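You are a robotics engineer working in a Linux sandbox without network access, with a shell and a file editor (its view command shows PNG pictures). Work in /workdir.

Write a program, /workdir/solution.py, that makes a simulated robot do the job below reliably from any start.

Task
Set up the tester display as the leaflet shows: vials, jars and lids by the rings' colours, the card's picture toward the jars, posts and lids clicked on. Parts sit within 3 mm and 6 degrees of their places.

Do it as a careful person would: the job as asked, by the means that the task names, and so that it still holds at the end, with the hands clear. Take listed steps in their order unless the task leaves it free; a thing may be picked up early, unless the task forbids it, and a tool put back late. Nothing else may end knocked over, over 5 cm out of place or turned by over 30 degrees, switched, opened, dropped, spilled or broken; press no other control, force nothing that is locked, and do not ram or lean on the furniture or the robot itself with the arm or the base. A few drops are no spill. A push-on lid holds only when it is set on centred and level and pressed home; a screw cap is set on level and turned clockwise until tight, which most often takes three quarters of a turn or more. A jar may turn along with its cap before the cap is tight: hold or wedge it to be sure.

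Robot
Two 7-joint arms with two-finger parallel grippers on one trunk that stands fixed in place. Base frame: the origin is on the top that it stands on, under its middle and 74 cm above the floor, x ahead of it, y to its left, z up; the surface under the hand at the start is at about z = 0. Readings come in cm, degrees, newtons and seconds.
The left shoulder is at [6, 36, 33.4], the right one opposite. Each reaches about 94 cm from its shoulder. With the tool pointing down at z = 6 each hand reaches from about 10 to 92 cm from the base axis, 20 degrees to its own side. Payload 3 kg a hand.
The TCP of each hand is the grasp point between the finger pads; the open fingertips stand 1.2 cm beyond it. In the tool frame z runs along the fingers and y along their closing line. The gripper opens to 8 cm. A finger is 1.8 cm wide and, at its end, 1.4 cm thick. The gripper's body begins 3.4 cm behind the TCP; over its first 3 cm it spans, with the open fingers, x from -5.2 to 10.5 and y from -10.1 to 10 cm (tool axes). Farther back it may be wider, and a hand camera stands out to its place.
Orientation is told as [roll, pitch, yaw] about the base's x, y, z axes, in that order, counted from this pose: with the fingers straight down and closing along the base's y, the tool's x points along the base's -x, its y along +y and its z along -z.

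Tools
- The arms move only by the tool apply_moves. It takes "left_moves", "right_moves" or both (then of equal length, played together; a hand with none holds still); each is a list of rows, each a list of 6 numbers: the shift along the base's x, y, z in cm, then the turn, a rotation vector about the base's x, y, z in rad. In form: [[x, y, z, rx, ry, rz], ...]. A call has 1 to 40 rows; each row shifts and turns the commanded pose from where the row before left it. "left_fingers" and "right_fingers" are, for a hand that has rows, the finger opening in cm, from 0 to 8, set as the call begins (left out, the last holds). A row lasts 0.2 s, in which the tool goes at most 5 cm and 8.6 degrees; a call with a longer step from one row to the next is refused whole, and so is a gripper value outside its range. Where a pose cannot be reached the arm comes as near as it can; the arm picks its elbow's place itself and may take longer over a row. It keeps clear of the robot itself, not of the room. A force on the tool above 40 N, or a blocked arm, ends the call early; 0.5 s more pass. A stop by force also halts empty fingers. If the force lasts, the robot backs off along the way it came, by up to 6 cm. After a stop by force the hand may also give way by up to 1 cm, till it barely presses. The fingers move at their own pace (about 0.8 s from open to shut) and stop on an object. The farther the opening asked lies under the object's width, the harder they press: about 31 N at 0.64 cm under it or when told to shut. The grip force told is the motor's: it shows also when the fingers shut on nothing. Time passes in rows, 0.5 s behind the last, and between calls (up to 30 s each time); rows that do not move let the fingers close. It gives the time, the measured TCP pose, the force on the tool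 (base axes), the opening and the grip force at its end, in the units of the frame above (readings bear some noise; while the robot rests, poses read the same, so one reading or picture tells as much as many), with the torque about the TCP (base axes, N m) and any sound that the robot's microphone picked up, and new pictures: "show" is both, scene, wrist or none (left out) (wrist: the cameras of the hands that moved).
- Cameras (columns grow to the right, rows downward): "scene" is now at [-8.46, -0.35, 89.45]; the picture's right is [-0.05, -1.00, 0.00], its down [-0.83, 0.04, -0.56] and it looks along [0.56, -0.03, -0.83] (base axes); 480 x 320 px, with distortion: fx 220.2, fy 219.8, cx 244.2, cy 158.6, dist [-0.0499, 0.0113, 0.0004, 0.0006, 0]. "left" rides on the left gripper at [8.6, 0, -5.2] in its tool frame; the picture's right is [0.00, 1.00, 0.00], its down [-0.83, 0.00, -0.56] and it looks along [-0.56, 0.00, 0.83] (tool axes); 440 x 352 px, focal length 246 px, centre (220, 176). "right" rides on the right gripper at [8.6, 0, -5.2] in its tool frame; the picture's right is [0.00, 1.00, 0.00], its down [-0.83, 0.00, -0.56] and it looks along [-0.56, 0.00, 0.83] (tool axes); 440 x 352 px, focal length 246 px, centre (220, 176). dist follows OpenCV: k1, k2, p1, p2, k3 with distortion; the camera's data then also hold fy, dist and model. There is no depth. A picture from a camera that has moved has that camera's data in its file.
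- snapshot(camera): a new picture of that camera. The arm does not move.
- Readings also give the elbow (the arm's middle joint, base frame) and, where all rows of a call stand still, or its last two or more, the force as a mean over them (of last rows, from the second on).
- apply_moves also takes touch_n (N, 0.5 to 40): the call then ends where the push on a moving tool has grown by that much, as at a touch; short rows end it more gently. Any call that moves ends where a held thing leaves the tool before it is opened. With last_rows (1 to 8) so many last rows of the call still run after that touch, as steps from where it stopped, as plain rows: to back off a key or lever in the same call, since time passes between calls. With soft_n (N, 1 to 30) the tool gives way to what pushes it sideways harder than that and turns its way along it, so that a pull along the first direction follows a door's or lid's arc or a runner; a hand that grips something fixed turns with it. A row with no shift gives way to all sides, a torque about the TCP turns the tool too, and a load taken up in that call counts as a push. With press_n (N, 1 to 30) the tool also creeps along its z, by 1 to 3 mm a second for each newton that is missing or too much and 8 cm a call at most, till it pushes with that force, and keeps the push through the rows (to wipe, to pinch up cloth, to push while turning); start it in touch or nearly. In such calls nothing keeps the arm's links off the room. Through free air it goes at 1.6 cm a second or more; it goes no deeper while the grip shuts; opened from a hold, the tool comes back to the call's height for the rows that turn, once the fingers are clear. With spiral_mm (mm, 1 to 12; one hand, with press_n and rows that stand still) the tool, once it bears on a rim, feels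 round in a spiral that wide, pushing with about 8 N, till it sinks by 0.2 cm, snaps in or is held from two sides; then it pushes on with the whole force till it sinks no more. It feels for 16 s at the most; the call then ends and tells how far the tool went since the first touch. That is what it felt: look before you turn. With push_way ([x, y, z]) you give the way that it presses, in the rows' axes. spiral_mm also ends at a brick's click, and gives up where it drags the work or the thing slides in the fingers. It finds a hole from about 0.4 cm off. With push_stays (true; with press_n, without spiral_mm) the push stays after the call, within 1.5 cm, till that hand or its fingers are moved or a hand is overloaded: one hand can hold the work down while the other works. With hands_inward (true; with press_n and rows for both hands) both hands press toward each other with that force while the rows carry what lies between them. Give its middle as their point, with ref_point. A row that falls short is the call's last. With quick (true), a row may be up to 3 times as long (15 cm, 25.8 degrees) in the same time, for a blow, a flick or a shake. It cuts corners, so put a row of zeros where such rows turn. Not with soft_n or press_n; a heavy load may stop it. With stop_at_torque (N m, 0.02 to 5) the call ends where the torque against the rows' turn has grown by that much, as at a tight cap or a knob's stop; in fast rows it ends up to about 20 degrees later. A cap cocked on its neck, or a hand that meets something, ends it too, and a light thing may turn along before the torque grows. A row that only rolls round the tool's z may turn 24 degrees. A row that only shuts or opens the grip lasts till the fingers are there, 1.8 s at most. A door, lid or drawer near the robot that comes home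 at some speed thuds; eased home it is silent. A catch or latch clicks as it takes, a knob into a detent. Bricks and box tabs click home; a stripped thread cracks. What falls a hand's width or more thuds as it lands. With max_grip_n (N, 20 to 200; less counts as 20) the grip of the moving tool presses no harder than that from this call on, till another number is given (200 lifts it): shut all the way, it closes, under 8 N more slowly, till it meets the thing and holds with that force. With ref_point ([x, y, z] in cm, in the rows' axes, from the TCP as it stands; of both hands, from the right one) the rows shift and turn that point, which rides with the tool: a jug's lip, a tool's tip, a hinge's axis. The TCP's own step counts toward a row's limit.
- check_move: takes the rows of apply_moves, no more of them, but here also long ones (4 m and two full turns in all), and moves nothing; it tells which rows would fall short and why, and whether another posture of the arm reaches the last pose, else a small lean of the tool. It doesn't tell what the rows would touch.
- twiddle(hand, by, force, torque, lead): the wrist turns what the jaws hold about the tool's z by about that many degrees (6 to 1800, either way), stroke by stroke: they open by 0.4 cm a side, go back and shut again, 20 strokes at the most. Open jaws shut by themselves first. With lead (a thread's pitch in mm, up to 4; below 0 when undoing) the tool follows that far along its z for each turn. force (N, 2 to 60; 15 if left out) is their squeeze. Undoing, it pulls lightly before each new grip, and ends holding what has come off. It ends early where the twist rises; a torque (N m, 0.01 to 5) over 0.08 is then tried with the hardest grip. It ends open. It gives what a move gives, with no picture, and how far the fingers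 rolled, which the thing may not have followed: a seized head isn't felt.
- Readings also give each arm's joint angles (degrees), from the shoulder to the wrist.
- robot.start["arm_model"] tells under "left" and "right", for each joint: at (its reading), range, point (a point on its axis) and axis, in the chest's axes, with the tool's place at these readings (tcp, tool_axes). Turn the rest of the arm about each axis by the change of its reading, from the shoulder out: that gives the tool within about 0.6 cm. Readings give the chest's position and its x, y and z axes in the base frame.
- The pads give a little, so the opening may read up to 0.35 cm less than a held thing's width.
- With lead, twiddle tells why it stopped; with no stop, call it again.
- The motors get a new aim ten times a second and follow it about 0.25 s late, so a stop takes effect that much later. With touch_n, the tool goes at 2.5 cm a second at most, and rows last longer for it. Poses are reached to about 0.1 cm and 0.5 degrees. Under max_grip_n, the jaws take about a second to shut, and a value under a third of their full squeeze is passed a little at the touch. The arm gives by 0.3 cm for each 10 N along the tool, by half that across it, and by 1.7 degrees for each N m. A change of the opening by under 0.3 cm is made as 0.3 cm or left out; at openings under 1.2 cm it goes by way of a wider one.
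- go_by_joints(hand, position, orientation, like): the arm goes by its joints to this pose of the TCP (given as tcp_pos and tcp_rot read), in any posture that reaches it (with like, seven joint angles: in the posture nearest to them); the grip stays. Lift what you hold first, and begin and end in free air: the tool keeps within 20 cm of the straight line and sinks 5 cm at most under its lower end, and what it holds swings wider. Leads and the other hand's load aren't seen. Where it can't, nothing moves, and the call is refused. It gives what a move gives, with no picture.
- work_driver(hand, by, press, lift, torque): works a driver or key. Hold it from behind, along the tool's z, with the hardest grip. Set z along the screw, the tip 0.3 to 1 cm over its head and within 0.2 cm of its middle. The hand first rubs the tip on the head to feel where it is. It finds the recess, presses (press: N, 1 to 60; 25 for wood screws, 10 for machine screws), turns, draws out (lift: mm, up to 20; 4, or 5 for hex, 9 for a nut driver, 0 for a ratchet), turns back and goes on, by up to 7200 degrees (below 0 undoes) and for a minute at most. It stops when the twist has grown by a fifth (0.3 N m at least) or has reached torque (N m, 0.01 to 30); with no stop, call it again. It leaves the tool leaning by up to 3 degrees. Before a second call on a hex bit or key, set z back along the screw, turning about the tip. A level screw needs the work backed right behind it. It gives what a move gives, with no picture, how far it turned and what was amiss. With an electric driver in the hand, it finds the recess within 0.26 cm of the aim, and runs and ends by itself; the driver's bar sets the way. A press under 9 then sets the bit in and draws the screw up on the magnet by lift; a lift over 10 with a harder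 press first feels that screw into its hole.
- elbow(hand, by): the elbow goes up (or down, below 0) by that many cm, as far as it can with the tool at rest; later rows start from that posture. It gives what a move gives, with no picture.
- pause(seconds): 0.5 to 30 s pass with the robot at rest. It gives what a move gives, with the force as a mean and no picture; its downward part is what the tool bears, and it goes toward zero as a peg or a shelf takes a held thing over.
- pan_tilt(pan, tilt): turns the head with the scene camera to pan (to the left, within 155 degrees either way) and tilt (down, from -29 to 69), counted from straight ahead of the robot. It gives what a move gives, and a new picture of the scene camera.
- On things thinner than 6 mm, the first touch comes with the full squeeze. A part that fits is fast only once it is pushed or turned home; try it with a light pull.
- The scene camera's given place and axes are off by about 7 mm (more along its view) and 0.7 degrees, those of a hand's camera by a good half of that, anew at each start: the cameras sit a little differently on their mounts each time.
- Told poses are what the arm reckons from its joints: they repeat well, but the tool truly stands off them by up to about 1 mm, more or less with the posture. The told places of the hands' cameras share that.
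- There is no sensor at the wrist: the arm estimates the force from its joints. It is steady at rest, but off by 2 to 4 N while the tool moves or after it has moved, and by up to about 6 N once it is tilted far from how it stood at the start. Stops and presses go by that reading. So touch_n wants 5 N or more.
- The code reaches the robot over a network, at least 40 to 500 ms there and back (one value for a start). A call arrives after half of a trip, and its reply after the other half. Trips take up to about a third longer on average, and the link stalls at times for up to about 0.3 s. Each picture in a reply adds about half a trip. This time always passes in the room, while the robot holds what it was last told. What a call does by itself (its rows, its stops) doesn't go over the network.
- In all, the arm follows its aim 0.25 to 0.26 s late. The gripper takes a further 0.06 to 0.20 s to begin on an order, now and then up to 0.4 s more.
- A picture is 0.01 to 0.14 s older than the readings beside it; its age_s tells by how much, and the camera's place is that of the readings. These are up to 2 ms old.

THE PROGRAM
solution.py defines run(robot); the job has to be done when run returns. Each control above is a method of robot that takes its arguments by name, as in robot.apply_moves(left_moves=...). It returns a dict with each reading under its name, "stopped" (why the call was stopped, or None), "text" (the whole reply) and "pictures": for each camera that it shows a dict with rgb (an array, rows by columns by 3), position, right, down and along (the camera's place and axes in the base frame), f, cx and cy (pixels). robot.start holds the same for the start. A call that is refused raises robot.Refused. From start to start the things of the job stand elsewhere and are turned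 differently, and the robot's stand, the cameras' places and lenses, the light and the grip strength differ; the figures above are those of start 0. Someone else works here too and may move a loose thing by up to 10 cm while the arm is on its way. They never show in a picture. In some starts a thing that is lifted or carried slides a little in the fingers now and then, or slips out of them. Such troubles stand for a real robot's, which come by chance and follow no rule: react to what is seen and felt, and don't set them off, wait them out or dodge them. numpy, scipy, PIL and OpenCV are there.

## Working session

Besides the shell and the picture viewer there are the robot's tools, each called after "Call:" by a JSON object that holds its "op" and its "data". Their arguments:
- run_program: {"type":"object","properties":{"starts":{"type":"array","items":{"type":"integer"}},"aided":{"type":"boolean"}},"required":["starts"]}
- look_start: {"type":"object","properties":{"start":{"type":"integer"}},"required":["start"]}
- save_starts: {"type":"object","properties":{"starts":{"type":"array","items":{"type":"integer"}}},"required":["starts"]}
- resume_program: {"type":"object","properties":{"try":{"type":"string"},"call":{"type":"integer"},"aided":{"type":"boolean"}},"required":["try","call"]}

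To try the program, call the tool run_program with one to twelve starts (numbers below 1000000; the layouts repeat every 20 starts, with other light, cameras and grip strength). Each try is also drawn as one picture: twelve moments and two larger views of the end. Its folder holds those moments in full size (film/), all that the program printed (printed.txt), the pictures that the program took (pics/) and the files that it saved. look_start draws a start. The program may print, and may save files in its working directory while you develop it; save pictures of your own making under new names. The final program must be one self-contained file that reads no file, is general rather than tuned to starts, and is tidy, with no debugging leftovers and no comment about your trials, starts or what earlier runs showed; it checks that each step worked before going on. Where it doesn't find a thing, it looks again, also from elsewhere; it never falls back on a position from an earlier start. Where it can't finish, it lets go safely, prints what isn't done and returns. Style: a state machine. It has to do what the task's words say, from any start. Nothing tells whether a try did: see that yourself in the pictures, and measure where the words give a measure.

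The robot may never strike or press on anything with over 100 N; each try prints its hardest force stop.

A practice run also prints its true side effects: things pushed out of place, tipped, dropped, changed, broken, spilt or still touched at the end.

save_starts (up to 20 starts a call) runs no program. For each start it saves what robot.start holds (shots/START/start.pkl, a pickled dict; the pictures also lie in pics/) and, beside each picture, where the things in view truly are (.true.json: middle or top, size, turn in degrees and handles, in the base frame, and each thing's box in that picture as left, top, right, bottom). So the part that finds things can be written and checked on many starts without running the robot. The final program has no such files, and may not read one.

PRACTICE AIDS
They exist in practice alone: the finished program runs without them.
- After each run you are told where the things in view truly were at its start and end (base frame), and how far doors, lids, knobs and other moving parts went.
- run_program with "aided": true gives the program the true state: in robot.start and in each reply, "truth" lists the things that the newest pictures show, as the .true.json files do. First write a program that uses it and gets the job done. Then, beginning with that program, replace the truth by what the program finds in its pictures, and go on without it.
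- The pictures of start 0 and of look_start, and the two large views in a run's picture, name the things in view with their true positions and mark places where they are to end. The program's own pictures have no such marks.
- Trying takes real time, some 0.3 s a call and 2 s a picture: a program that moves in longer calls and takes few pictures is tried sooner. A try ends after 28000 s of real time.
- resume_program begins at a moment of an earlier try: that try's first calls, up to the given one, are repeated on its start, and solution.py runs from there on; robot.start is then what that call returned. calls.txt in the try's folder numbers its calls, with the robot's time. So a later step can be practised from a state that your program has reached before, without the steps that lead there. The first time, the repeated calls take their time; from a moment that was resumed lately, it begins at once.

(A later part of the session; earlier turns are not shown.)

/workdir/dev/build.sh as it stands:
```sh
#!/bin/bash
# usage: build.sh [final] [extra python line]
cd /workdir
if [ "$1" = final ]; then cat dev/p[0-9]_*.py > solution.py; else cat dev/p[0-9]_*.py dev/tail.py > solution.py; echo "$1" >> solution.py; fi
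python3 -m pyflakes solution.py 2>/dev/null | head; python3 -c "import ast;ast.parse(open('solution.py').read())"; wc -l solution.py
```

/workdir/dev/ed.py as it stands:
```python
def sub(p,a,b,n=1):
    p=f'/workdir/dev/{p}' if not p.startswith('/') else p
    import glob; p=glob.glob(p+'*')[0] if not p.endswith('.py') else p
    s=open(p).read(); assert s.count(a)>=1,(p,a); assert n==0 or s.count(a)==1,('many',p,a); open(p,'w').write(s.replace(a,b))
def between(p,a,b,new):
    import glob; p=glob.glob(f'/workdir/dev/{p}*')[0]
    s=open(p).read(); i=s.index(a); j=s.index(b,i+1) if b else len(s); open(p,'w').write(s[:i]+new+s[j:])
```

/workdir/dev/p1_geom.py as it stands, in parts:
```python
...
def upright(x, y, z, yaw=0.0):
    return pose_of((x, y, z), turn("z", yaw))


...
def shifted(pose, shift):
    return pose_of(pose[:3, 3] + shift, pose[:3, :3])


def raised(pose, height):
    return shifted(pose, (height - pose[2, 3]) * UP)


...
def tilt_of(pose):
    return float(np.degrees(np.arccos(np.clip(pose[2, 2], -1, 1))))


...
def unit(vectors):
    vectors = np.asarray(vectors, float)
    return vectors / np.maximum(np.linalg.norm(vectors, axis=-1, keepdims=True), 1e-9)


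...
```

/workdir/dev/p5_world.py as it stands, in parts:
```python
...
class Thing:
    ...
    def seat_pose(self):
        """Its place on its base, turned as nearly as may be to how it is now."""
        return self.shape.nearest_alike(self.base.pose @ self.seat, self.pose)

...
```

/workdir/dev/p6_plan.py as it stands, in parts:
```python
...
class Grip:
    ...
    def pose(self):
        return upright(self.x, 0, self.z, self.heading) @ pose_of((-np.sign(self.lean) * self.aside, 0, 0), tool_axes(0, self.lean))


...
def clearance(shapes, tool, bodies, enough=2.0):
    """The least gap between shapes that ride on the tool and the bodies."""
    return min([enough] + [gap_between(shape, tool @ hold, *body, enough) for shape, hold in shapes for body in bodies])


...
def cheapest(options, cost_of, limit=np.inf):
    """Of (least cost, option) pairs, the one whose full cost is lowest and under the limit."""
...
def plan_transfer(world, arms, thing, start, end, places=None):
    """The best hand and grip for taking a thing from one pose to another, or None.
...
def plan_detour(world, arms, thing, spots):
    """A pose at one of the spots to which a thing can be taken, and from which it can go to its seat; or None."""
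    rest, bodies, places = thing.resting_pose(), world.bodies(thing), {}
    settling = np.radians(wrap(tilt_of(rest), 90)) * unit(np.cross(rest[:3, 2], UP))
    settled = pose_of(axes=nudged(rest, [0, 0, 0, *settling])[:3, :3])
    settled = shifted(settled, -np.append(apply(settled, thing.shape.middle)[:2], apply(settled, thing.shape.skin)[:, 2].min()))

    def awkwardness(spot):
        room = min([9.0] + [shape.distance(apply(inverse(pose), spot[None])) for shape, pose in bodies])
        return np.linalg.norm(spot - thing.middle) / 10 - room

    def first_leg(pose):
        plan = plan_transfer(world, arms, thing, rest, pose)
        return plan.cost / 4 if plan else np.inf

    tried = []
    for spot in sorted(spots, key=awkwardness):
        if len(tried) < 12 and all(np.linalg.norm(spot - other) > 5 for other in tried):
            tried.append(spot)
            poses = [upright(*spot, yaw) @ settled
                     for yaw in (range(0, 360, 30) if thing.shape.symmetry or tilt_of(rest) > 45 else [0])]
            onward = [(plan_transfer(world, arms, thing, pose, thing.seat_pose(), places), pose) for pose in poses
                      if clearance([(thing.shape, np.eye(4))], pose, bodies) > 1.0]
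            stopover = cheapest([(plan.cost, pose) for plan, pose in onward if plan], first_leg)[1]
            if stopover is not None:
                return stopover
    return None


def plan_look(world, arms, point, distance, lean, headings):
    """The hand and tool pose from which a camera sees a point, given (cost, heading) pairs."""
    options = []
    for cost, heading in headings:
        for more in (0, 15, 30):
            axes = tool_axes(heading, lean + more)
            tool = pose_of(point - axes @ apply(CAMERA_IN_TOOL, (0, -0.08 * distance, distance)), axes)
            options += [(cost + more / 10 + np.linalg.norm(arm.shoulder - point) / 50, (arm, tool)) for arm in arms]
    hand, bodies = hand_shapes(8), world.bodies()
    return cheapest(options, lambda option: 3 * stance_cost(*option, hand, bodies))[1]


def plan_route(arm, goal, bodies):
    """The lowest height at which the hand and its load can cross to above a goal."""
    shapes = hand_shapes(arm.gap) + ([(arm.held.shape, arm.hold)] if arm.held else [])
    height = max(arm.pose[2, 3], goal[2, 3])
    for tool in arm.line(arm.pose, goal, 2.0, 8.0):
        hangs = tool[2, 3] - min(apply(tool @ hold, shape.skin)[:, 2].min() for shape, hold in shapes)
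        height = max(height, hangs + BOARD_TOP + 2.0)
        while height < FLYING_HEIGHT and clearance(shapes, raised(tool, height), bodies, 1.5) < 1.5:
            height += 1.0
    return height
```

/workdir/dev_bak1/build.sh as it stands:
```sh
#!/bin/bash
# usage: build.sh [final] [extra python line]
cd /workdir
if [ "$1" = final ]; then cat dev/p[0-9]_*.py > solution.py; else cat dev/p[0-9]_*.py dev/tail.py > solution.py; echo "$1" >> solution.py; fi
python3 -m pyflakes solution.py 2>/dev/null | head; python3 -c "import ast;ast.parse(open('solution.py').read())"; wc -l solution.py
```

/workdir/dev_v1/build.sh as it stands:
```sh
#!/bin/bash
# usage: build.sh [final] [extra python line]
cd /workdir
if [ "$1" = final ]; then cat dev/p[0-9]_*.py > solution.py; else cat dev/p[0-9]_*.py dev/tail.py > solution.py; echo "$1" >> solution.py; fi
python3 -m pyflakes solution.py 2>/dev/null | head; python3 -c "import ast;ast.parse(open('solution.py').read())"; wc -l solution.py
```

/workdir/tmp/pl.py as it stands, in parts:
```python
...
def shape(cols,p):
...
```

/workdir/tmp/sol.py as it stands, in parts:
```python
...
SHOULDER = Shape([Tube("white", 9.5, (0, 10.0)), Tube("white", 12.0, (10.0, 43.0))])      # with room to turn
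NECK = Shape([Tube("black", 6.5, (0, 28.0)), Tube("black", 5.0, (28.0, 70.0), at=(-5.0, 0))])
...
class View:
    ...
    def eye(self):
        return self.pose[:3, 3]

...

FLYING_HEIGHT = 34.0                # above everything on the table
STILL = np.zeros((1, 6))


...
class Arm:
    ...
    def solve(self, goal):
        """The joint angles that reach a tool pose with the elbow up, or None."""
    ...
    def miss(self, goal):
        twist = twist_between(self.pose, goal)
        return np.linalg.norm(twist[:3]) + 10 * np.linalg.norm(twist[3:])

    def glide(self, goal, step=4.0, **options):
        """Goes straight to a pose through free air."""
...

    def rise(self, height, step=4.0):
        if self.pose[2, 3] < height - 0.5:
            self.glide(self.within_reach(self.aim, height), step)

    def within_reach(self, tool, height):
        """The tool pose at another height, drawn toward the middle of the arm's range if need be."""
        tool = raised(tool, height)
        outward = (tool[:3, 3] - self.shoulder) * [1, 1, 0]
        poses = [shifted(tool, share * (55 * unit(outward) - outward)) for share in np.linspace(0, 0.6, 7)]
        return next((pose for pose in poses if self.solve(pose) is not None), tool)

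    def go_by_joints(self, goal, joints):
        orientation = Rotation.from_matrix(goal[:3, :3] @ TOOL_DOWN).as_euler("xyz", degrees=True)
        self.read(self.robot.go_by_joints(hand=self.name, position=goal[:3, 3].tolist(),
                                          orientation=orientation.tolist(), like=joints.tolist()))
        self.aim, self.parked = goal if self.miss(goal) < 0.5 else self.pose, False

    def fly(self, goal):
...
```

View /workdir/runs/022_start38/pics/000_scene.png

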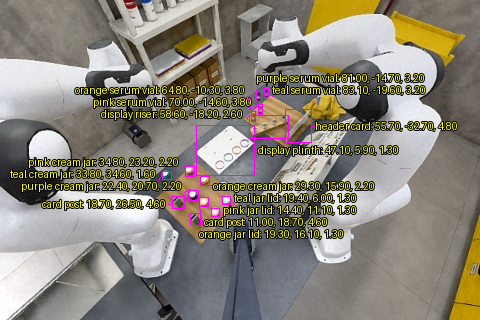

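View /workdir/runs/021_start38/film.png

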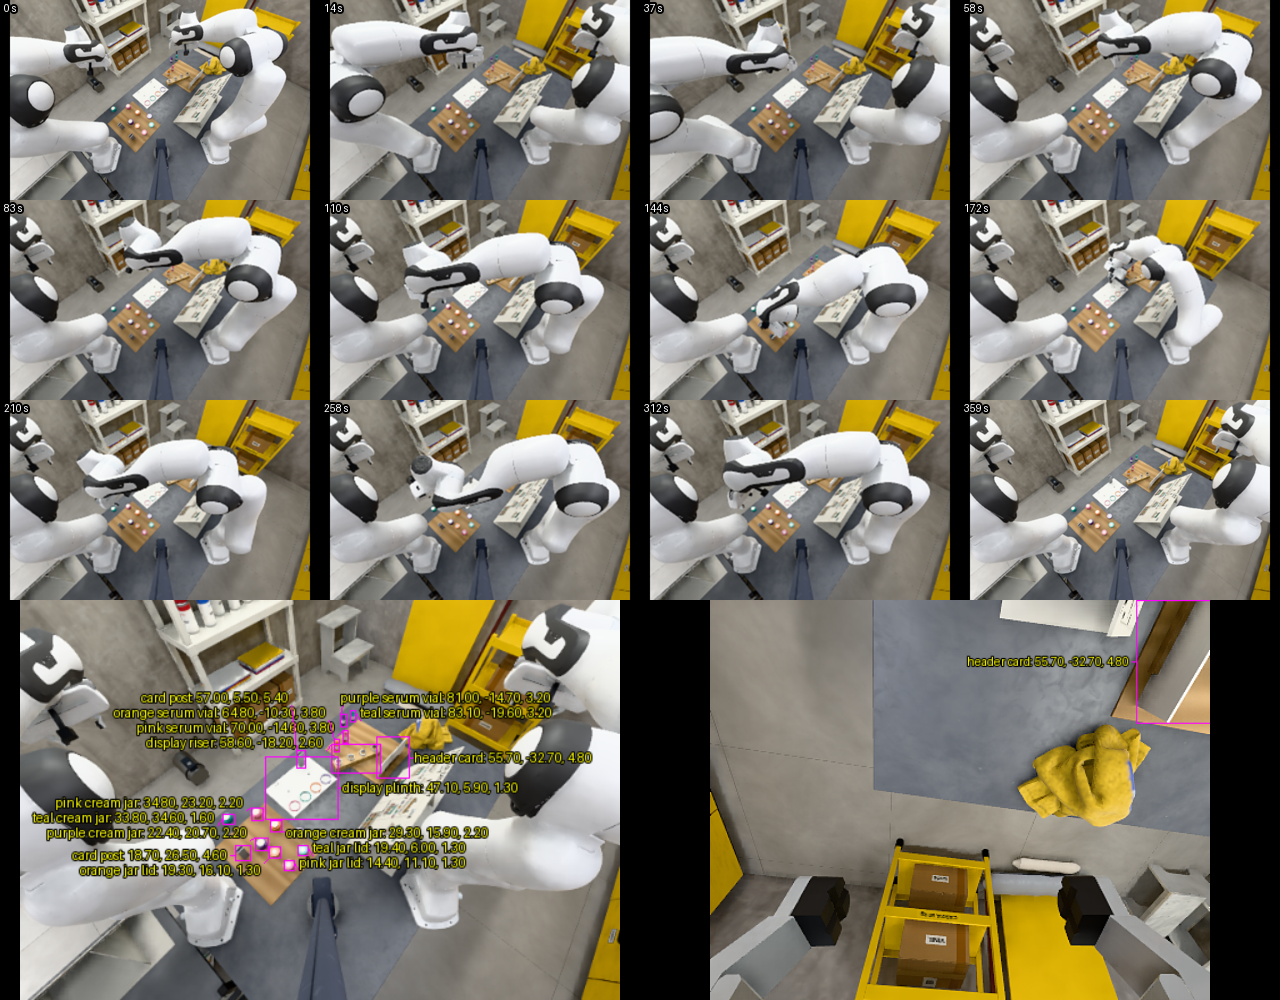

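```bash
cd /workdir/dev; cat p5_world.py; cat p2_parts.py
```

```text
# ------------------------------------------------------------------------------------ world

WORK_RADIUS = 55.0                  # the parts lie within this distance of the plinth
LOOSE = covariance_of((0.8, 0.8, 0.4, 3, 3, 8))
IN_HOLDER = covariance_of((0.8, 0.8, 0.06, 0.3, 0.3, 6))
STANDING = covariance_of((0.5, 0.5, 0.08, 0.2, 0.2, 2))
SEATED = covariance_of((0.15, 0.15, 0.04, 0.3, 0.3, 1))
CERTAIN, SURE, LIKELY = 0.8, 0.6, 0.45      # scores that end a search, that make a find, and that bear out a guess


@dataclass(eq=False)
class Thing:
    kind: str
    shape: Shape
    colour: str = None
    base: "Thing" = None            # what it is to be set on
    seat: np.ndarray = None         # its place there, in the base's frame
    pose: np.ndarray = None
    doubt: np.ndarray = None        # the pose's covariance, in the thing's own axes
    score: float = 0.0              # of the match that found it; 0 while it is missing
    placed: bool = False
    clicked: bool = False
    dropped: bool = False
    tries: int = 0
    shunned: tuple = ()             # tool poses at which a step with it went wrong

    def __str__(self):
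        return f"{self.colour} {self.kind}" if self.colour else self.kind

    @property
    def middle(self):
        return apply(self.pose, self.shape.middle)

    @property
    def looseness(self):
        """How far from a guess, and from its way of resting, the thing may be found."""
        return {"plinth": STANDING, "card": IN_HOLDER}.get(self.kind, LOOSE)

    def seat_pose(self):
        """Its place on its base, turned as nearly as may be to how it is now."""
        return self.shape.nearest_alike(self.base.pose @ self.seat, self.pose)

    def is_seated(self, pose):
        """Whether the thing sits in its place when it is at that pose. A click has proved the last millimetres."""
        twist = twist_between(self.shape.nearest_alike(self.base.pose @ self.seat, pose), pose)
        errors = np.linalg.norm(twist[:2]) / 0.3, abs(twist[2]) / 0.3, np.degrees(np.linalg.norm(twist[3:])) / 5
        return max(errors) < (4 if self.clicked else 1)

    def believe(self, pose, covariance):
        frame = np.kron(np.eye(2), pose[:3, :3])
        self.pose, self.doubt = pose, frame.T @ covariance @ frame

    def observe(self, match):
        """Blends a match into the estimate, or starts afresh from it where the two disagree."""
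        pose, covariance = match.pose, match.covariance
        if self.score:
            frame = np.kron(np.eye(2), self.pose[:3, :3])
            known = frame @ self.doubt @ frame.T
            twist, weight = twist_between(self.pose, pose), np.linalg.inv(known + covariance)
            if twist @ weight @ twist < 25:
                pose, covariance = nudged(self.pose, known @ weight @ twist), known - known @ weight @ known
        self.believe(pose, covariance)
        self.score = max(self.score, match.score)

    def resting_pose(self):
        """The estimate without a tilt that is too small to be real; a round thing that lies has -x up."""
        pose, axis = self.pose, self.pose[:3, 2]
        if tilt_of(pose) < 45 and np.linalg.norm(axis[:2]) * self.shape.radius < 0.15:
            pose = pose_of(axes=turn("z", yaw_of(pose)))
        elif tilt_of(pose) >= 45 and not self.shape.symmetry:
            pose = pose_of(axes=turn("z", np.degrees(np.arctan2(axis[1], axis[0]))) @ turn("y", tilt_of(pose)))
        return pose_of(self.middle - pose[:3, :3] @ self.shape.middle, pose[:3, :3])


def rests_of(thing):
    """The ways in which a thing may rest on the table or a board, the usual one first."""
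    tilts = [0]
    if thing.kind == "vial" or (thing.kind in ("post", "jar") and thing.tries):
        tilts += [90]
    if thing.dropped:
        tilts += [25, 65]
    axes = [turn(axis, tilt) for tilt in tilts for axis in ("yx" if tilt and thing.shape.symmetry else "y")]
    return [pose_of((0, 0, BOARD_TOP / 2 - (thing.shape.skin @ each[2]).min()), each) for each in axes]


def shows_picture(view, pose):
    """Whether the card's picture is on its side of -y; None if the view is too flat to tell."""
    eye = apply(inverse(pose), view.eye)
    x, z = np.meshgrid(np.linspace(-8.5, 8.5, 18), np.linspace(3.2, 7.6, 6))
    points = np.column_stack([x.ravel(), np.full(x.size, 0.2 * np.sign(eye[1])), z.ravel()])
    pixels = view.project(apply(pose, points))
    clear = view.inside(pixels) & (view.meets(apply(pose, points), view.blockers)[0] > 0)
    if abs(unit(eye - points.mean(axis=0))[1]) < 0.25 or clear.mean() < 0.5:
        return None
    return bool((view.channels_at(pixels[clear])[:, CHANNELS.index("teal")].mean() > 0.2) == (eye[1] < 0))


class World:
    """What is known to be on the table."""

    def __init__(self, fixtures):
        self.plinth = Thing("plinth", plinth_shape(COLOURS))
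        self.parts, self.fixtures = [], list(fixtures)
        self.footing = [(0.0, 0.0)]         # points that are known to be on the table

    def list_parts(self, ring_colours):
        """The parts and their places, in the leaflet's order."""
        plinth = self.plinth
        riser = Thing("riser", riser_shape(), None, plinth, upright(0, RISER_ROW, PLINTH_TOP))
        columns = list(zip(ring_colours, COLUMNS))
        jars = [Thing("jar", jar_shape(colour), colour, plinth, upright(x, RING_ROW, PLINTH_TOP)) for colour, x in columns]
        self.parts = [
            *(Thing("post", post_shape(), None, plinth, upright(x, POST_ROW, PLINTH_TOP)) for x in both_ways(POST_SPAN)),
            riser,
            Thing("card", card_shape(), None, plinth, upright(0, POST_ROW, PLINTH_TOP + SLOT_FLOOR)),
            *(Thing("vial", vial_shape(colour), colour, riser, upright(x, 0, RISER_TOP)) for colour, x in columns),
            *jars,
            *(Thing("lid", lid_shape(jar.colour), jar.colour, jar, upright(0, 0, JAR_SHOULDER)) for jar in jars)]

    def bodies(self, *but):
        """Everything to keep off, a missing part included where it was last seen."""
        things = [thing for thing in (self.plinth, *self.parts) if thing.pose is not None and thing not in but]
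        return [(thing.shape, thing.pose) for thing in things] + self.fixtures

    def carry_along(self, base, pose):
        """Gives a thing a new pose, and moves what is set on it likewise."""
        for part in self.parts:
            if part.placed and part.base is base:
                self.carry_along(part, pose @ inverse(base.pose) @ part.pose)
        base.pose = pose

    def match(self, view, thing, doubt=None, quick=False):
        pose = upright(*thing.pose[:2, 3], 0, yaw_of(thing.pose)) if thing is self.plinth else thing.pose
        doubt = thing.looseness if doubt is None else doubt
        return (fit if quick else best_fit)(view, thing.shape, pose, doubt, self.bodies(thing))

    def find(self, view, thing, middle, radius):
        """The best match for a thing in a region, unless a surer find stands there already."""
        best, others = Match(np.eye(4)), self.bodies(thing)
        for poses in self.guesses(view, thing, middle, radius):
            for pose in poses:
                match = fit(view, thing.shape, pose, thing.looseness, others, reaches=(7, 4, 3, 2, 1.5))
                if match.score > max(best.score, SURE) and self.has_room(thing, match):
                    best = match
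            if best.score > CERTAIN:
                break
        return best

    def guesses(self, view, thing, middle, radius):
        """Poses to try, for one way of resting after another. Only a dropped part can lie on the display."""
        known = [] if thing.pose is None else [thing.pose, thing.seat_pose()] if thing.dropped else [thing.pose]
        if thing.kind in RIMS:
            places = search_rims(view, RIMS[thing.kind], BOARD_TOP + 2 * thing.shape.half[2], middle, radius)
            yield known + [upright(x, y, BOARD_TOP, yaw + flip) for x, y, yaw in places for flip in range(0, thing.shape.symmetry, 180)]
        elif thing is self.plinth:
            yield [pose @ upright(0, 0, 0, flip) for pose in search(view, thing.shape.core, np.eye(4), middle, radius) for flip in (0, 180)]
        else:
            for rest in rests_of(thing):
                poses = search(view, thing.shape, rest, middle, radius, thing.colour)
                yield known + [self.on_top(view, thing, pose) if thing.dropped else pose for pose in poses]
                known = []

    def on_top(self, view, thing, pose):
        """A pose moved toward the eye until it rests on the display and not within it."""
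        toward = view.eye - apply(pose, thing.shape.middle)
        while pose[2, 3] < view.eye[2] / 2 and self.sinks_in(thing, pose, 0.1):
            pose = shifted(pose, 0.25 * toward / toward[2])
        return pose

    def sinks_in(self, thing, pose, depth):
        display = [other for other in (self.plinth, *self.parts) if other is self.plinth or other.placed]
        return any(gap_between(thing.shape, pose, other.shape.core if thing.dropped else other.shape, other.pose, 0.0) < -depth
                   for other in display if other is not thing)

    def rivals(self, thing, pose):
        """The loose parts that are thought to stand where a thing is seen."""
        return [other for other in self.parts if other is not thing and other.score and not other.placed
                and (gap_between(thing.shape, pose, other.shape, other.pose, 0.0) < -0.35
                     or np.linalg.norm(apply(pose, thing.shape.middle) - other.middle) < 1.5)]

    def has_room(self, thing, match):
        return ((thing is self.plinth or not self.sinks_in(thing, match.pose, 0.35))
                and all(rival.score < match.score - 0.1 for rival in self.rivals(thing, match.pose)))

    def adopt(self, thing, match):
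        """Takes a find as the thing's new pose; whatever was thought to stand there is missing."""
        for rival in self.rivals(thing, match.pose):
            rival.score = 0.0
        if thing.pose is not None:
            match.pose = thing.shape.nearest_alike(match.pose, thing.pose)
        thing.score = 0.0
        thing.observe(match)

    def discover(self, view, thing, middle, radius, to_beat=0.0):
        match = self.find(view, thing, middle, radius)
        if match.score > to_beat:
            self.adopt(thing, match)
        return match.score > to_beat

    def follow(self, view, thing, careful=False):
        """Brings a loose thing's pose up to date. False if the view should show it and does not."""
        edge_on = thing.kind == "card" and shows_picture(view, thing.pose) is None
        match = self.match(view, thing, SEATED if edge_on else None, quick=not careful)
        if match.in_view < 0.4 or (edge_on and match.quality > LIKELY):
            return True
        if match.quality < (CERTAIN if careful else LIKELY):
            found = self.find(view, thing, thing.middle, 12.0)
            if found.score > match.score + 0.1:
                self.adopt(thing, found)
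                return True
        if match.quality > LIKELY:
            thing.observe(match)
        return match.quality > LIKELY

    def update(self, view, but=None):
        """Follows the loose parts near the camera."""
        for part in self.parts:
            if (part.score and not part.placed and part is not but and np.linalg.norm(part.middle - view.eye) < 48
                    and view.inside(view.project(part.middle))):
                self.follow(view, part)

    def scan(self, view, middle, radius):
        """Searches a region for the missing parts, the large ones first, and for better matches of the others."""
        for _ in range(2):
            wanted = sorted((part for part in self.parts if part.score < 0.88 and not part.placed),
                            key=lambda part: part.colour is not None)
            if not [part for part in wanted if self.discover(view, part, middle, radius, part.score + 0.05)]:
                break

    def places_to_search(self, scene):
        """Spots that together cover the work area, first those that show the most wood and colour."""
        points = grid(self.plinth.middle, WORK_RADIUS, 1.5, 1.5)
        points = points[scene.inside(scene.project(points))]
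        seen = scene.channels_at(scene.project(points))
        weights = 0.03 + seen[:, CHANNELS.index("wood")] + 10 * seen[:, CHANNELS.index("coloured")]
        spots = grid(self.plinth.middle, WORK_RADIUS - 15, 4.0, 1.5)
        cover = ramp(np.linalg.norm(spots[:, None] - points, axis=2), 26, 8)
        for _ in range(10):
            best = (cover @ weights).argmax()
            weights = weights * (1 - cover[best]) ** 2
            yield spots[best]


def bare_spots(view, footing, middle, radius, size):
    """Points on the table or a board around which the view shows nothing but even ground."""
    spots, table = [], cv2.convexHull(np.array(footing, np.float32))
    for spot in grid(middle, radius, 2.5, BOARD_TOP / 2):
        points = grid(spot, size, 0.7, spot[2])
        if (cv2.pointPolygonTest(table, spot[:2].tolist(), False) > 0 and view.inside(view.project(points)).all()
                and (view.meets(points, view.blockers)[0] > 0).all()):
            seen = view.channels_at(view.project(points), blur=1)
            wood, light = seen[:, CHANNELS.index("wood")], seen[:, CHANNELS.index("light")]
            if np.ptp(wood) < 0.6 and np.ptp(light) < 0.7 and seen[:, CHANNELS.index("coloured")].max() < 0.5:
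                spots.append(spot * [1, 1, 2 * (wood.mean() > 0.5)])
    return spots


def clutter_in(scene, middle):
    """The yellow cloth that lies beside the work, as columns to keep off."""
    points = grid(middle, WORK_RADIUS + 10, 1.0, 4.0)
    points = points[scene.inside(scene.project(points))]
    column, row = np.rint(scene.project(points)).astype(int).T
    cells, counts = np.unique(np.round(points[scene.yellow[row, column] > 0.5, :2] / 5), axis=0, return_counts=True)
    return [(Shape([Tube("cloth", 3.0, (0, 7.0))]), upright(*(5 * cell), 0)) for cell in cells[counts > 10]]


def best_match(view, shape, middle, radius):
    """The best match for a large thing that stands on the table."""
    doubt = covariance_of((2, 2, 0.5, 0.7, 0.7, 6))
    matches = [fit(view, shape, pose, doubt, reaches=(9, 6, 4, 3, 2, 1.5))
               for pose in search(view, shape, np.eye(4), middle, radius)]
    return max(matches, key=lambda match: match.score, default=Match(np.eye(4)))


def read_rings(views, poses):
    """The turn (0 or 180) that puts the plinth's rings on its side of -y, and their colours along x."""
    angle = np.linspace(0, 2 * np.pi, 24, endpoint=False)
    circle = np.column_stack([2.13 * np.cos(angle), 2.13 * np.sin(angle), np.full(len(angle), 2.0)])
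    rings = np.array([circle + [x, RING_ROW, 0] for x in COLUMNS])
    readings = []
    for flip in (0, 180):
        shown = 0
        for view, pose in zip(views, poses):
            points = apply(pose @ upright(0, 0, 0, flip), rings)
            shown = shown + view.channels_at(view.project(points))[..., :len(COLOURS)].mean(axis=1) / len(views)
        order = linear_sum_assignment(-shown)
        readings.append((shown[order].mean(), flip, [COLOURS[index] for index in order[1]]))
    strength, flip, colours = max(readings)
    if strength < 0.15:
        raise Trouble("the rings' colours cannot be made out")
    return flip, colours


def calibrate(views, matches):
    """How a hand's camera really sits on its mount, and the pose of the thing that all views show."""
    start = upright(*matches[0].pose[:2, 3], 0, yaw_of(matches[0].pose))
    spreads = np.array([0.6, 0.6, 0.6, *np.radians([0.7] * 3), 9, 9, 0.04, *np.radians([0.1, 0.1, 30])])
    weights = [np.linalg.cholesky(np.linalg.inv(match.covariance)).T for match in matches]

    def residuals(values):
        mount, pose = nudged(np.eye(4), values[:6]), nudged(start, values[6:])
        misses = [weight @ twist_between(match.pose, view.pose @ inverse(view.told @ mount) @ pose)
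                  for view, match, weight in zip(views, matches, weights)]
        return np.concatenate([*misses, values / spreads])

    values = least_squares(residuals, np.zeros(12), x_scale=spreads, loss="soft_l1", f_scale=2.0).x
    return nudged(np.eye(4), values[:6]), nudged(start, values[6:])


# ------------------------------------------------------------------------ the kit and the hand

COLOURS = ("pink", "teal", "orange", "purple")
BOARD_TOP = 0.6                     # the parts stand on the table or on boards this thick
PLINTH_TOP, RISER_TOP, SLOT_FLOOR, JAR_SHOULDER = 1.4, 2.8, 6.2, 2.4
COLUMNS = (-8.7, -2.9, 2.9, 8.7)    # rings and collars, along the plinth
RING_ROW, RISER_ROW, POST_ROW, POST_SPAN = -5.5, 1.4, 7.1, 7.0


def both_ways(half):
    return -half, half


def plinth_shape(ring_colours):
    solids = [Box("white", both_ways(12.2), both_ways(8.8), (0.4, PLINTH_TOP - 0.02))]
    for x, colour in zip(COLUMNS, ring_colours):
        solids += [Tube(colour, 2.25, z, bore, (x, RING_ROW)) for z, bore in (((PLINTH_TOP, 2.03), 1.99), ((2.03, 2.17), 2.16))]
    for side in (-1, 1):
        solids.append(Tube("steel", 0.37, (PLINTH_TOP, 2.55), at=(side * 5.8, RISER_ROW)))
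        for offset in (-0.6, 0.6):
            solids.append(Tube("steel", 0.22, (PLINTH_TOP, 2.33), at=(side * POST_SPAN + offset, POST_ROW)))
    return Shape(solids)


def post_shape():
    return Shape([Box("grey", both_ways(1.3), both_ways(0.9), (0, SLOT_FLOOR - 0.01)),
                  Box("shade", both_ways(1.3), both_ways(0.29), (SLOT_FLOOR - 0.02, SLOT_FLOOR)),
                  *(Box("grey", both_ways(1.3), y, (SLOT_FLOOR - 0.02, 8.0)) for y in ((-0.9, -0.29), (0.29, 0.9)))], 180)


def riser_shape():
    collars = [Tube("white", 1.47, (RISER_TOP, 4.0), bore=1.24, at=(x, 0)) for x in COLUMNS]
    return Shape([Box("wood", both_ways(10.8), both_ways(2.2), (0, RISER_TOP)), *collars], 180)


def card_shape():
    """The picture is on the side of -y; the back is plain."""
    return Shape([Box("white", both_ways(10.0), (-0.19, 0.2), (0, 8.4)),
                  Box("print", both_ways(9.99), (-0.2, -0.18), (2.4, 8.39)),
                  Box("pale", both_ways(9.99), (-0.2, -0.18), (0.005, 2.4))])


RIMS = {    # thin white lines on top of a part, as (x, y, weight); a negative weight marks where a line must have ended
    "riser": np.array([(x + 1.35 * np.cos(angle), 1.35 * np.sin(angle), 1) for x in COLUMNS for angle in np.arange(0, 6.2, 0.2)]),
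    "card": np.array([(x, 0, 1 if abs(x) < 10 else -1) for x in spread(13.0, 0.2)])}


def holder_shape():
    return Shape([Box("wood", both_ways(5.0), both_ways(1.0), (0, 1.0))])


def vial_shape(colour):
    return Shape([Tube(colour, 1.1, (0, 1.7)), Tube("white", 1.12, (1.7, 3.58)), Tube(colour, 1.1, (3.58, 4.0)),
                  Tube(colour, 0.95, (4.0, 4.25)), Tube(colour, 0.75, (4.25, 6.28))], 0)


def jar_shape(colour):
    return Shape([Tube(colour, 1.9, (0, JAR_SHOULDER)), Tube(colour, 1.52, (JAR_SHOULDER, 3.08)),
                  Tube("white", 1.38, (3.08, 3.11))], 0)


def lid_shape(colour):
    return Shape([Tube(colour, 1.9, (0, 1.15)), Tube(colour, 1.83, (1.15, 1.29)), Tube("white", 0.91, (1.29, 1.31))], 0)


def leaflet_shape():
    """The leaflet on its stand, facing -y."""
    sheet = Slanted(Box("white", both_ways(20.8), (0, 30.0), (-0.2, 0)), pose_of(axes=turn("x", 60)))
    return Shape([sheet, Box("white", both_ways(20.8), (0, 19.0), (0, 0.2))])


def fingers_shape(opening):
    solids = []
    for side in (-1, 1):
        for paint, half, inner, outer, z in (("black", 0.9, 0.0, 1.4, (-0.8, 1.2)), ("steel", 0.95, 0.3, 2.0, (-1.7, -0.8)),
                                             ("steel", 1.05, 0.9, 2.7, (-3.7, -1.7))):
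            y = sorted((side * (opening / 2 + inner), side * (opening / 2 + outer)))
            solids.append(Box(paint, both_ways(half), y, z))
    return Shape(solids)


HAND_BODY = Shape([
    Box("white", both_ways(2.1), both_ways(10.3), (-7.0, -3.6)),
    Box("white", both_ways(3.1), both_ways(10.3), (-10.5, -7.0)),
    Box("grey", (-5.25, -2.0), both_ways(1.7), (-8.0, -4.2)),
    Box("grey", (7.5, 11.2), both_ways(1.6), (-8.0, -4.2)),
    Box("grey", (2.0, 7.5), both_ways(0.7), (-10.0, -6.4)),
    Tube("white", 9.0, (-15.0, -10.5)),
    Tube("white", 5.5, (-30.0, -15.0))])
SHOULDER = Shape([Tube("white", 9.5, (0, 10.0)), Tube("white", 12.0, (10.0, 43.0))])      # with room to turn
NECK = Shape([Tube("black", 6.5, (0, 28.0)), Tube("black", 5.0, (28.0, 70.0), at=(-5.0, 0))])
CAMERA_IN_TOOL = pose_of((8.6, 0, -5.2), np.array([[0, 1, 0], [-0.828, 0, -0.5608], [-0.5608, 0, 0.828]]).T)
```

```bash
cd /workdir/dev; cat > /workdir/tmp/edit.py <<'EOF'
from ed import *
between('p4', '    def rise(self, height, step=4.0):', '    def go_by_joints', '''    def rise(self, height, step=4.0):
        """Goes up to a height, straight for as long as it is among the parts."""
        if self.pose[2, 3] < height - 0.5:
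            goal = self.within_reach(self.aim, height)
            if self.pose[2, 3] < PARTS_HEIGHT < height and self.miss(raised(goal, self.pose[2, 3])) > 1.0:
                self.glide(self.within_reach(self.aim, PARTS_HEIGHT), step)
            self.glide(goal, step)

    def within_reach(self, tool, height):
        """The tool pose at another height, drawn off the other shoulder and into the arm's range if need be."""
        away = (tool[:3, 3] - self.shoulder * [1, -1, 1]) * [1, 1, 0]
        tool = shifted(raised(tool, height), (height > PARTS_HEIGHT) * max(0.0, 28 - np.linalg.norm(away)) * unit(away))
        outward = (tool[:3, 3] - self.shoulder) * [1, 1, 0]
        poses = [shifted(tool, share * (55 * unit(outward) - outward)) for share in np.linspace(0, 0.6, 7)]
        return next((pose for pose in poses if self.solve(pose) is not None), tool)

''')
sub('p4', 'FLYING_HEIGHT = 34.0                # above everything on the table\n', 'FLYING_HEIGHT = 34.0                # above everything on the table\nPARTS_HEIGHT = 19.0                 # above the parts and the display\n')
sub('p6', '''    height = max(arm.pose[2, 3], goal[2, 3])
    for tool''', '''    height, bodies = max(arm.pose[2, 3], goal[2, 3]), [body for body in bodies if body[0] not in (SHOULDER, NECK)]
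    for tool''')
between('p6', '    tried = []\n', 'def plan_look', '''    tried, best = [], (np.inf, None)
    for spot in sorted(spots, key=awkwardness):
        if len(tried) < 12 and best[0] > 2.0 and all(np.linalg.norm(spot - other) > 5 for other in tried):
            tried.append(spot)
            poses = [upright(*spot, yaw) @ settled
                     for yaw in (range(0, 360, 30) if thing.shape.symmetry or tilt_of(rest) > 45 else [0])]
            onward = [(plan_transfer(world, arms, thing, pose, thing.seat_pose(), places), pose) for pose in poses
                      if clearance([(thing.shape, np.eye(4))], pose, bodies) > 1.0]
            better = cheapest([(plan.cost, pose) for plan, pose in onward if plan], first_leg, best[0])
            best = best if better[1] is None else better
    return best[1]


''')
EOF
cat ed.py; PYTHONPATH=. python3 /workdir/tmp/edit.py; grep -n "class Shape" -A12 p1_geom.py; ./build.sh "_STOP = lambda job, name: job.setbacks > 10"
```

```text
def sub(p,a,b,n=1):
    p=f'/workdir/dev/{p}' if not p.startswith('/') else p
    import glob; p=glob.glob(p+'*')[0] if not p.endswith('.py') else p
    s=open(p).read(); assert s.count(a)>=1,(p,a); assert n==0 or s.count(a)==1,('many',p,a); open(p,'w').write(s.replace(a,b))
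def between(p,a,b,new):
    import glob; p=glob.glob(f'/workdir/dev/{p}*')[0]
    s=open(p).read(); i=s.index(a); j=s.index(b,i+1) if b else len(s); open(p,'w').write(s[:i]+new+s[j:])
196:class Shape:
197-    """A rigid body made of solids.
198-
199-    `symmetry` is the turn about z that maps it onto itself (0: any).
200-    """
201-
202-    def __init__(self, solids, symmetry=360):
203-        self.solids, self.symmetry = solids, symmetry
204-        self.skin = self.edges(np.array([50.0, 0, 0]), 0.5)[0]
205-        self.middle = (self.skin.min(axis=0) + self.skin.max(axis=0)) / 2
206-        self.half = self.skin.max(axis=0) - self.middle
207-        self.radius = np.linalg.norm(self.half)
208-        self.templates = {}
2028 solution.py
```

Call:
{"op": "run_program", "data": {"starts": [78,25]}}

```text
start 78: the program ran to its end; ended at 787 s after 439 calls; force stops 0; side effects: none; picture: runs/023_start78/film.png
truly, at the start (base frame, cm): display plinth middle [47.1, 5.9, 1.3], turned -48.0 degrees; display riser middle [58.6, -18.2, 2.6], turned 111.0 degrees; header card middle [55.7, -32.7, 4.8], turned 135.0 degrees; pink serum vial middle [70.0, -14.6, 3.8], turned 102.0 degrees; pink cream jar middle [34.8, 23.2, 2.2], turned 122.0 degrees; teal serum vial middle [83.1, -19.6, 3.2], turned 59.0 degrees; teal cream jar middle [33.8, 34.6, 1.6], turned -66.0 degrees; orange serum vial middle [64.8, -10.3, 3.8], turned 155.0 degrees; orange cream jar middle [29.3, 15.9, 2.2], turned 135.0 degrees; purple serum vial middle [81.0, -14.7, 3.2], turned 34.0 degrees; purple cream jar middle [22.4, 20.7, 2.2], turned 40.0 degrees; card post middle [11.0, 18.7, 4.6], turned 135.0 degrees; card post middle [18.7, 26.5, 4.6], turned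 135.0 degrees; pink jar lid middle [14.4, 11.1, 1.3], turned 135.0 degrees; teal jar lid middle [19.4, 6.0, 1.3], turned 135.0 degrees; orange jar lid middle [19.3, 16.1, 1.3], turned 135.0 degrees
truly, at the end (base frame, cm): display plinth middle [47.1, 5.9, 1.3], turned -48.0 degrees; display riser middle [48.0, 6.9, 3.4], turned 132.0 degrees; header card middle [52.2, 10.7, 11.8], turned -48.0 degrees; pink serum vial middle [42.1, 13.3, 7.4], turned 146.0 degrees; pink cream jar middle [37.1, 8.7, 3.0], turned 92.0 degrees; teal serum vial middle [46.0, 9.0, 7.4], turned 88.0 degrees; teal cream jar middle [41.0, 4.4, 3.0], turned -81.0 degrees; orange serum vial middle [49.9, 4.7, 7.4], turned 170.0 degrees; orange cream jar middle [44.9, 0.1, 3.0], turned 105.0 degrees; purple serum vial middle [53.8, 0.5, 7.4], turned 94.0 degrees; purple cream jar middle [48.9, -4.1, 3.0], turned -5.0 degrees; card post middle [57.0, 5.5, 5.4], turned 133.0 degrees; card post middle [47.6, 15.9, 5.4], turned 133.0 degrees; pink jar lid middle [37.1, 8.7, 4.5], turned -15.0 degrees; teal jar lid middle [41.0, 4.4, 4.5], turned 119.0 degrees; orange jar lid middle [44.9, 0.1, 4.5], turned 164.0 degrees
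post: set
approach (post): it is not where it was
post: set
riser: set
card: set
pink vial: set
orange vial: set
purple vial: set
teal vial: set
purple jar: set
orange jar: set
pink jar: set
teal jar: set
purple lid: set
teal lid: set
orange lid: set
pink lid: set
The display is set up.
calls 439 pics 100 sim 787s real 882s

start 25: the program ran to its end; ended at 765 s after 450 calls; force stops 0; side effects: none; picture: runs/023_start25/film.png
truly, at the start (base frame, cm): display plinth middle [49.4, 10.5, 1.3], turned 176.0 degrees; display riser middle [65.5, -15.6, 2.4], turned -100.0 degrees; header card middle [36.2, -22.5, 4.8], turned 90.0 degrees; pink serum vial middle [53.6, -21.1, 3.8], turned 64.0 degrees; pink cream jar middle [67.1, 35.5, 1.6], turned 4.0 degrees; teal serum vial middle [52.7, -30.4, 3.8], turned 130.0 degrees; teal cream jar middle [60.8, 38.6, 2.2], turned 43.0 degrees; orange serum vial middle [54.1, -14.2, 3.8], turned 113.0 degrees; orange cream jar middle [52.0, 30.5, 2.2], turned 90.0 degrees; purple serum vial middle [58.0, -25.3, 3.8], turned 90.0 degrees; purple cream jar middle [52.0, 37.7, 2.2], turned 90.0 degrees; card post middle [41.0, 45.5, 4.6], turned 90.0 degrees; card post middle [52.0, 45.5, 4.6], turned 90.0 degrees; pink jar lid middle [38.0, 37.7, 1.3], turned 90.0 degrees; teal jar lid middle [38.0, 30.5, 1.3], turned 90.0 degrees; orange jar lid middle [45.0, 37.7, 1.3], turned 90.0 degrees
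truly, at the end (base frame, cm): display plinth middle [49.3, 10.4, 1.3], turned 176.0 degrees; display riser middle [49.2, 9.1, 3.4], turned 176.0 degrees; header card middle [48.7, 3.4, 11.8], turned 176.0 degrees; pink serum vial middle [57.9, 8.5, 7.4], turned 78.0 degrees; pink cream jar middle [58.4, 15.2, 3.0], turned -26.0 degrees; teal serum vial middle [52.1, 8.9, 7.4], turned 115.0 degrees; teal cream jar middle [52.7, 15.8, 3.0], turned 12.0 degrees; orange serum vial middle [46.4, 9.4, 7.4], turned 128.0 degrees; orange cream jar middle [46.8, 16.1, 3.0], turned 75.0 degrees; purple serum vial middle [40.5, 9.7, 7.4], turned 104.0 degrees; purple cream jar middle [41.0, 16.5, 3.0], turned 60.0 degrees; card post middle [55.8, 2.8, 5.4], turned 176.0 degrees; card post middle [41.8, 3.9, 5.4], turned 176.0 degrees; pink jar lid middle [58.4, 15.2, 4.5], turned 135.0 degrees; teal jar lid middle [52.7, 15.8, 4.5], turned 77.0 degrees; orange jar lid middle [46.8, 16.1, 4.5], turned 120.0 degrees
post: set
post: set
riser: set
card: set
orange vial: set
pink vial: set
purple vial: set
teal vial: set
orange jar: set
pink jar: set
teal jar: set
purple jar: set
orange lid: set
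purple lid: set
pink lid: set
carry (teal lid): the left hand was stopped: stopped in row 3 (left hand): the held thing left the tool; the commanded pose is now the measured one
teal lid: set
The display is set up.
calls 450 pics 102 sim 765s real 830s
```

```bash
cd /workdir/dev; awk '/== find_stopover/{f=1} f{print} /== size_up riser/{if(f) exit}' ../runs/023_start78/log.txt | grep -v " plan " | cut -c1-200 | head -90; grep -c TEXT ../runs/023_start78/log.txt; grep TEXT ../runs/023_start*/log.txt | cut -c1-400
```

```text
1
../runs/023_start78/log.txt:[115   226s r 233]       TEXT , -19.01, 48.79] | right joints allow a turn about the tool's z of: [260.0, -130.0] | the right tool went since the first touch: [-0.13, 0.14, -0.87] | chest position: [-0.01, -0.01, 33.4] | chest axes: [[1.0, 0.0, 0.0], [0.0, 1.0, 0.0], [0.0, 0.0, 1.0]] | head pan, tilt: [2.4, 59.9] | stopped in row 1 (right hand): it sank and bears again,
```

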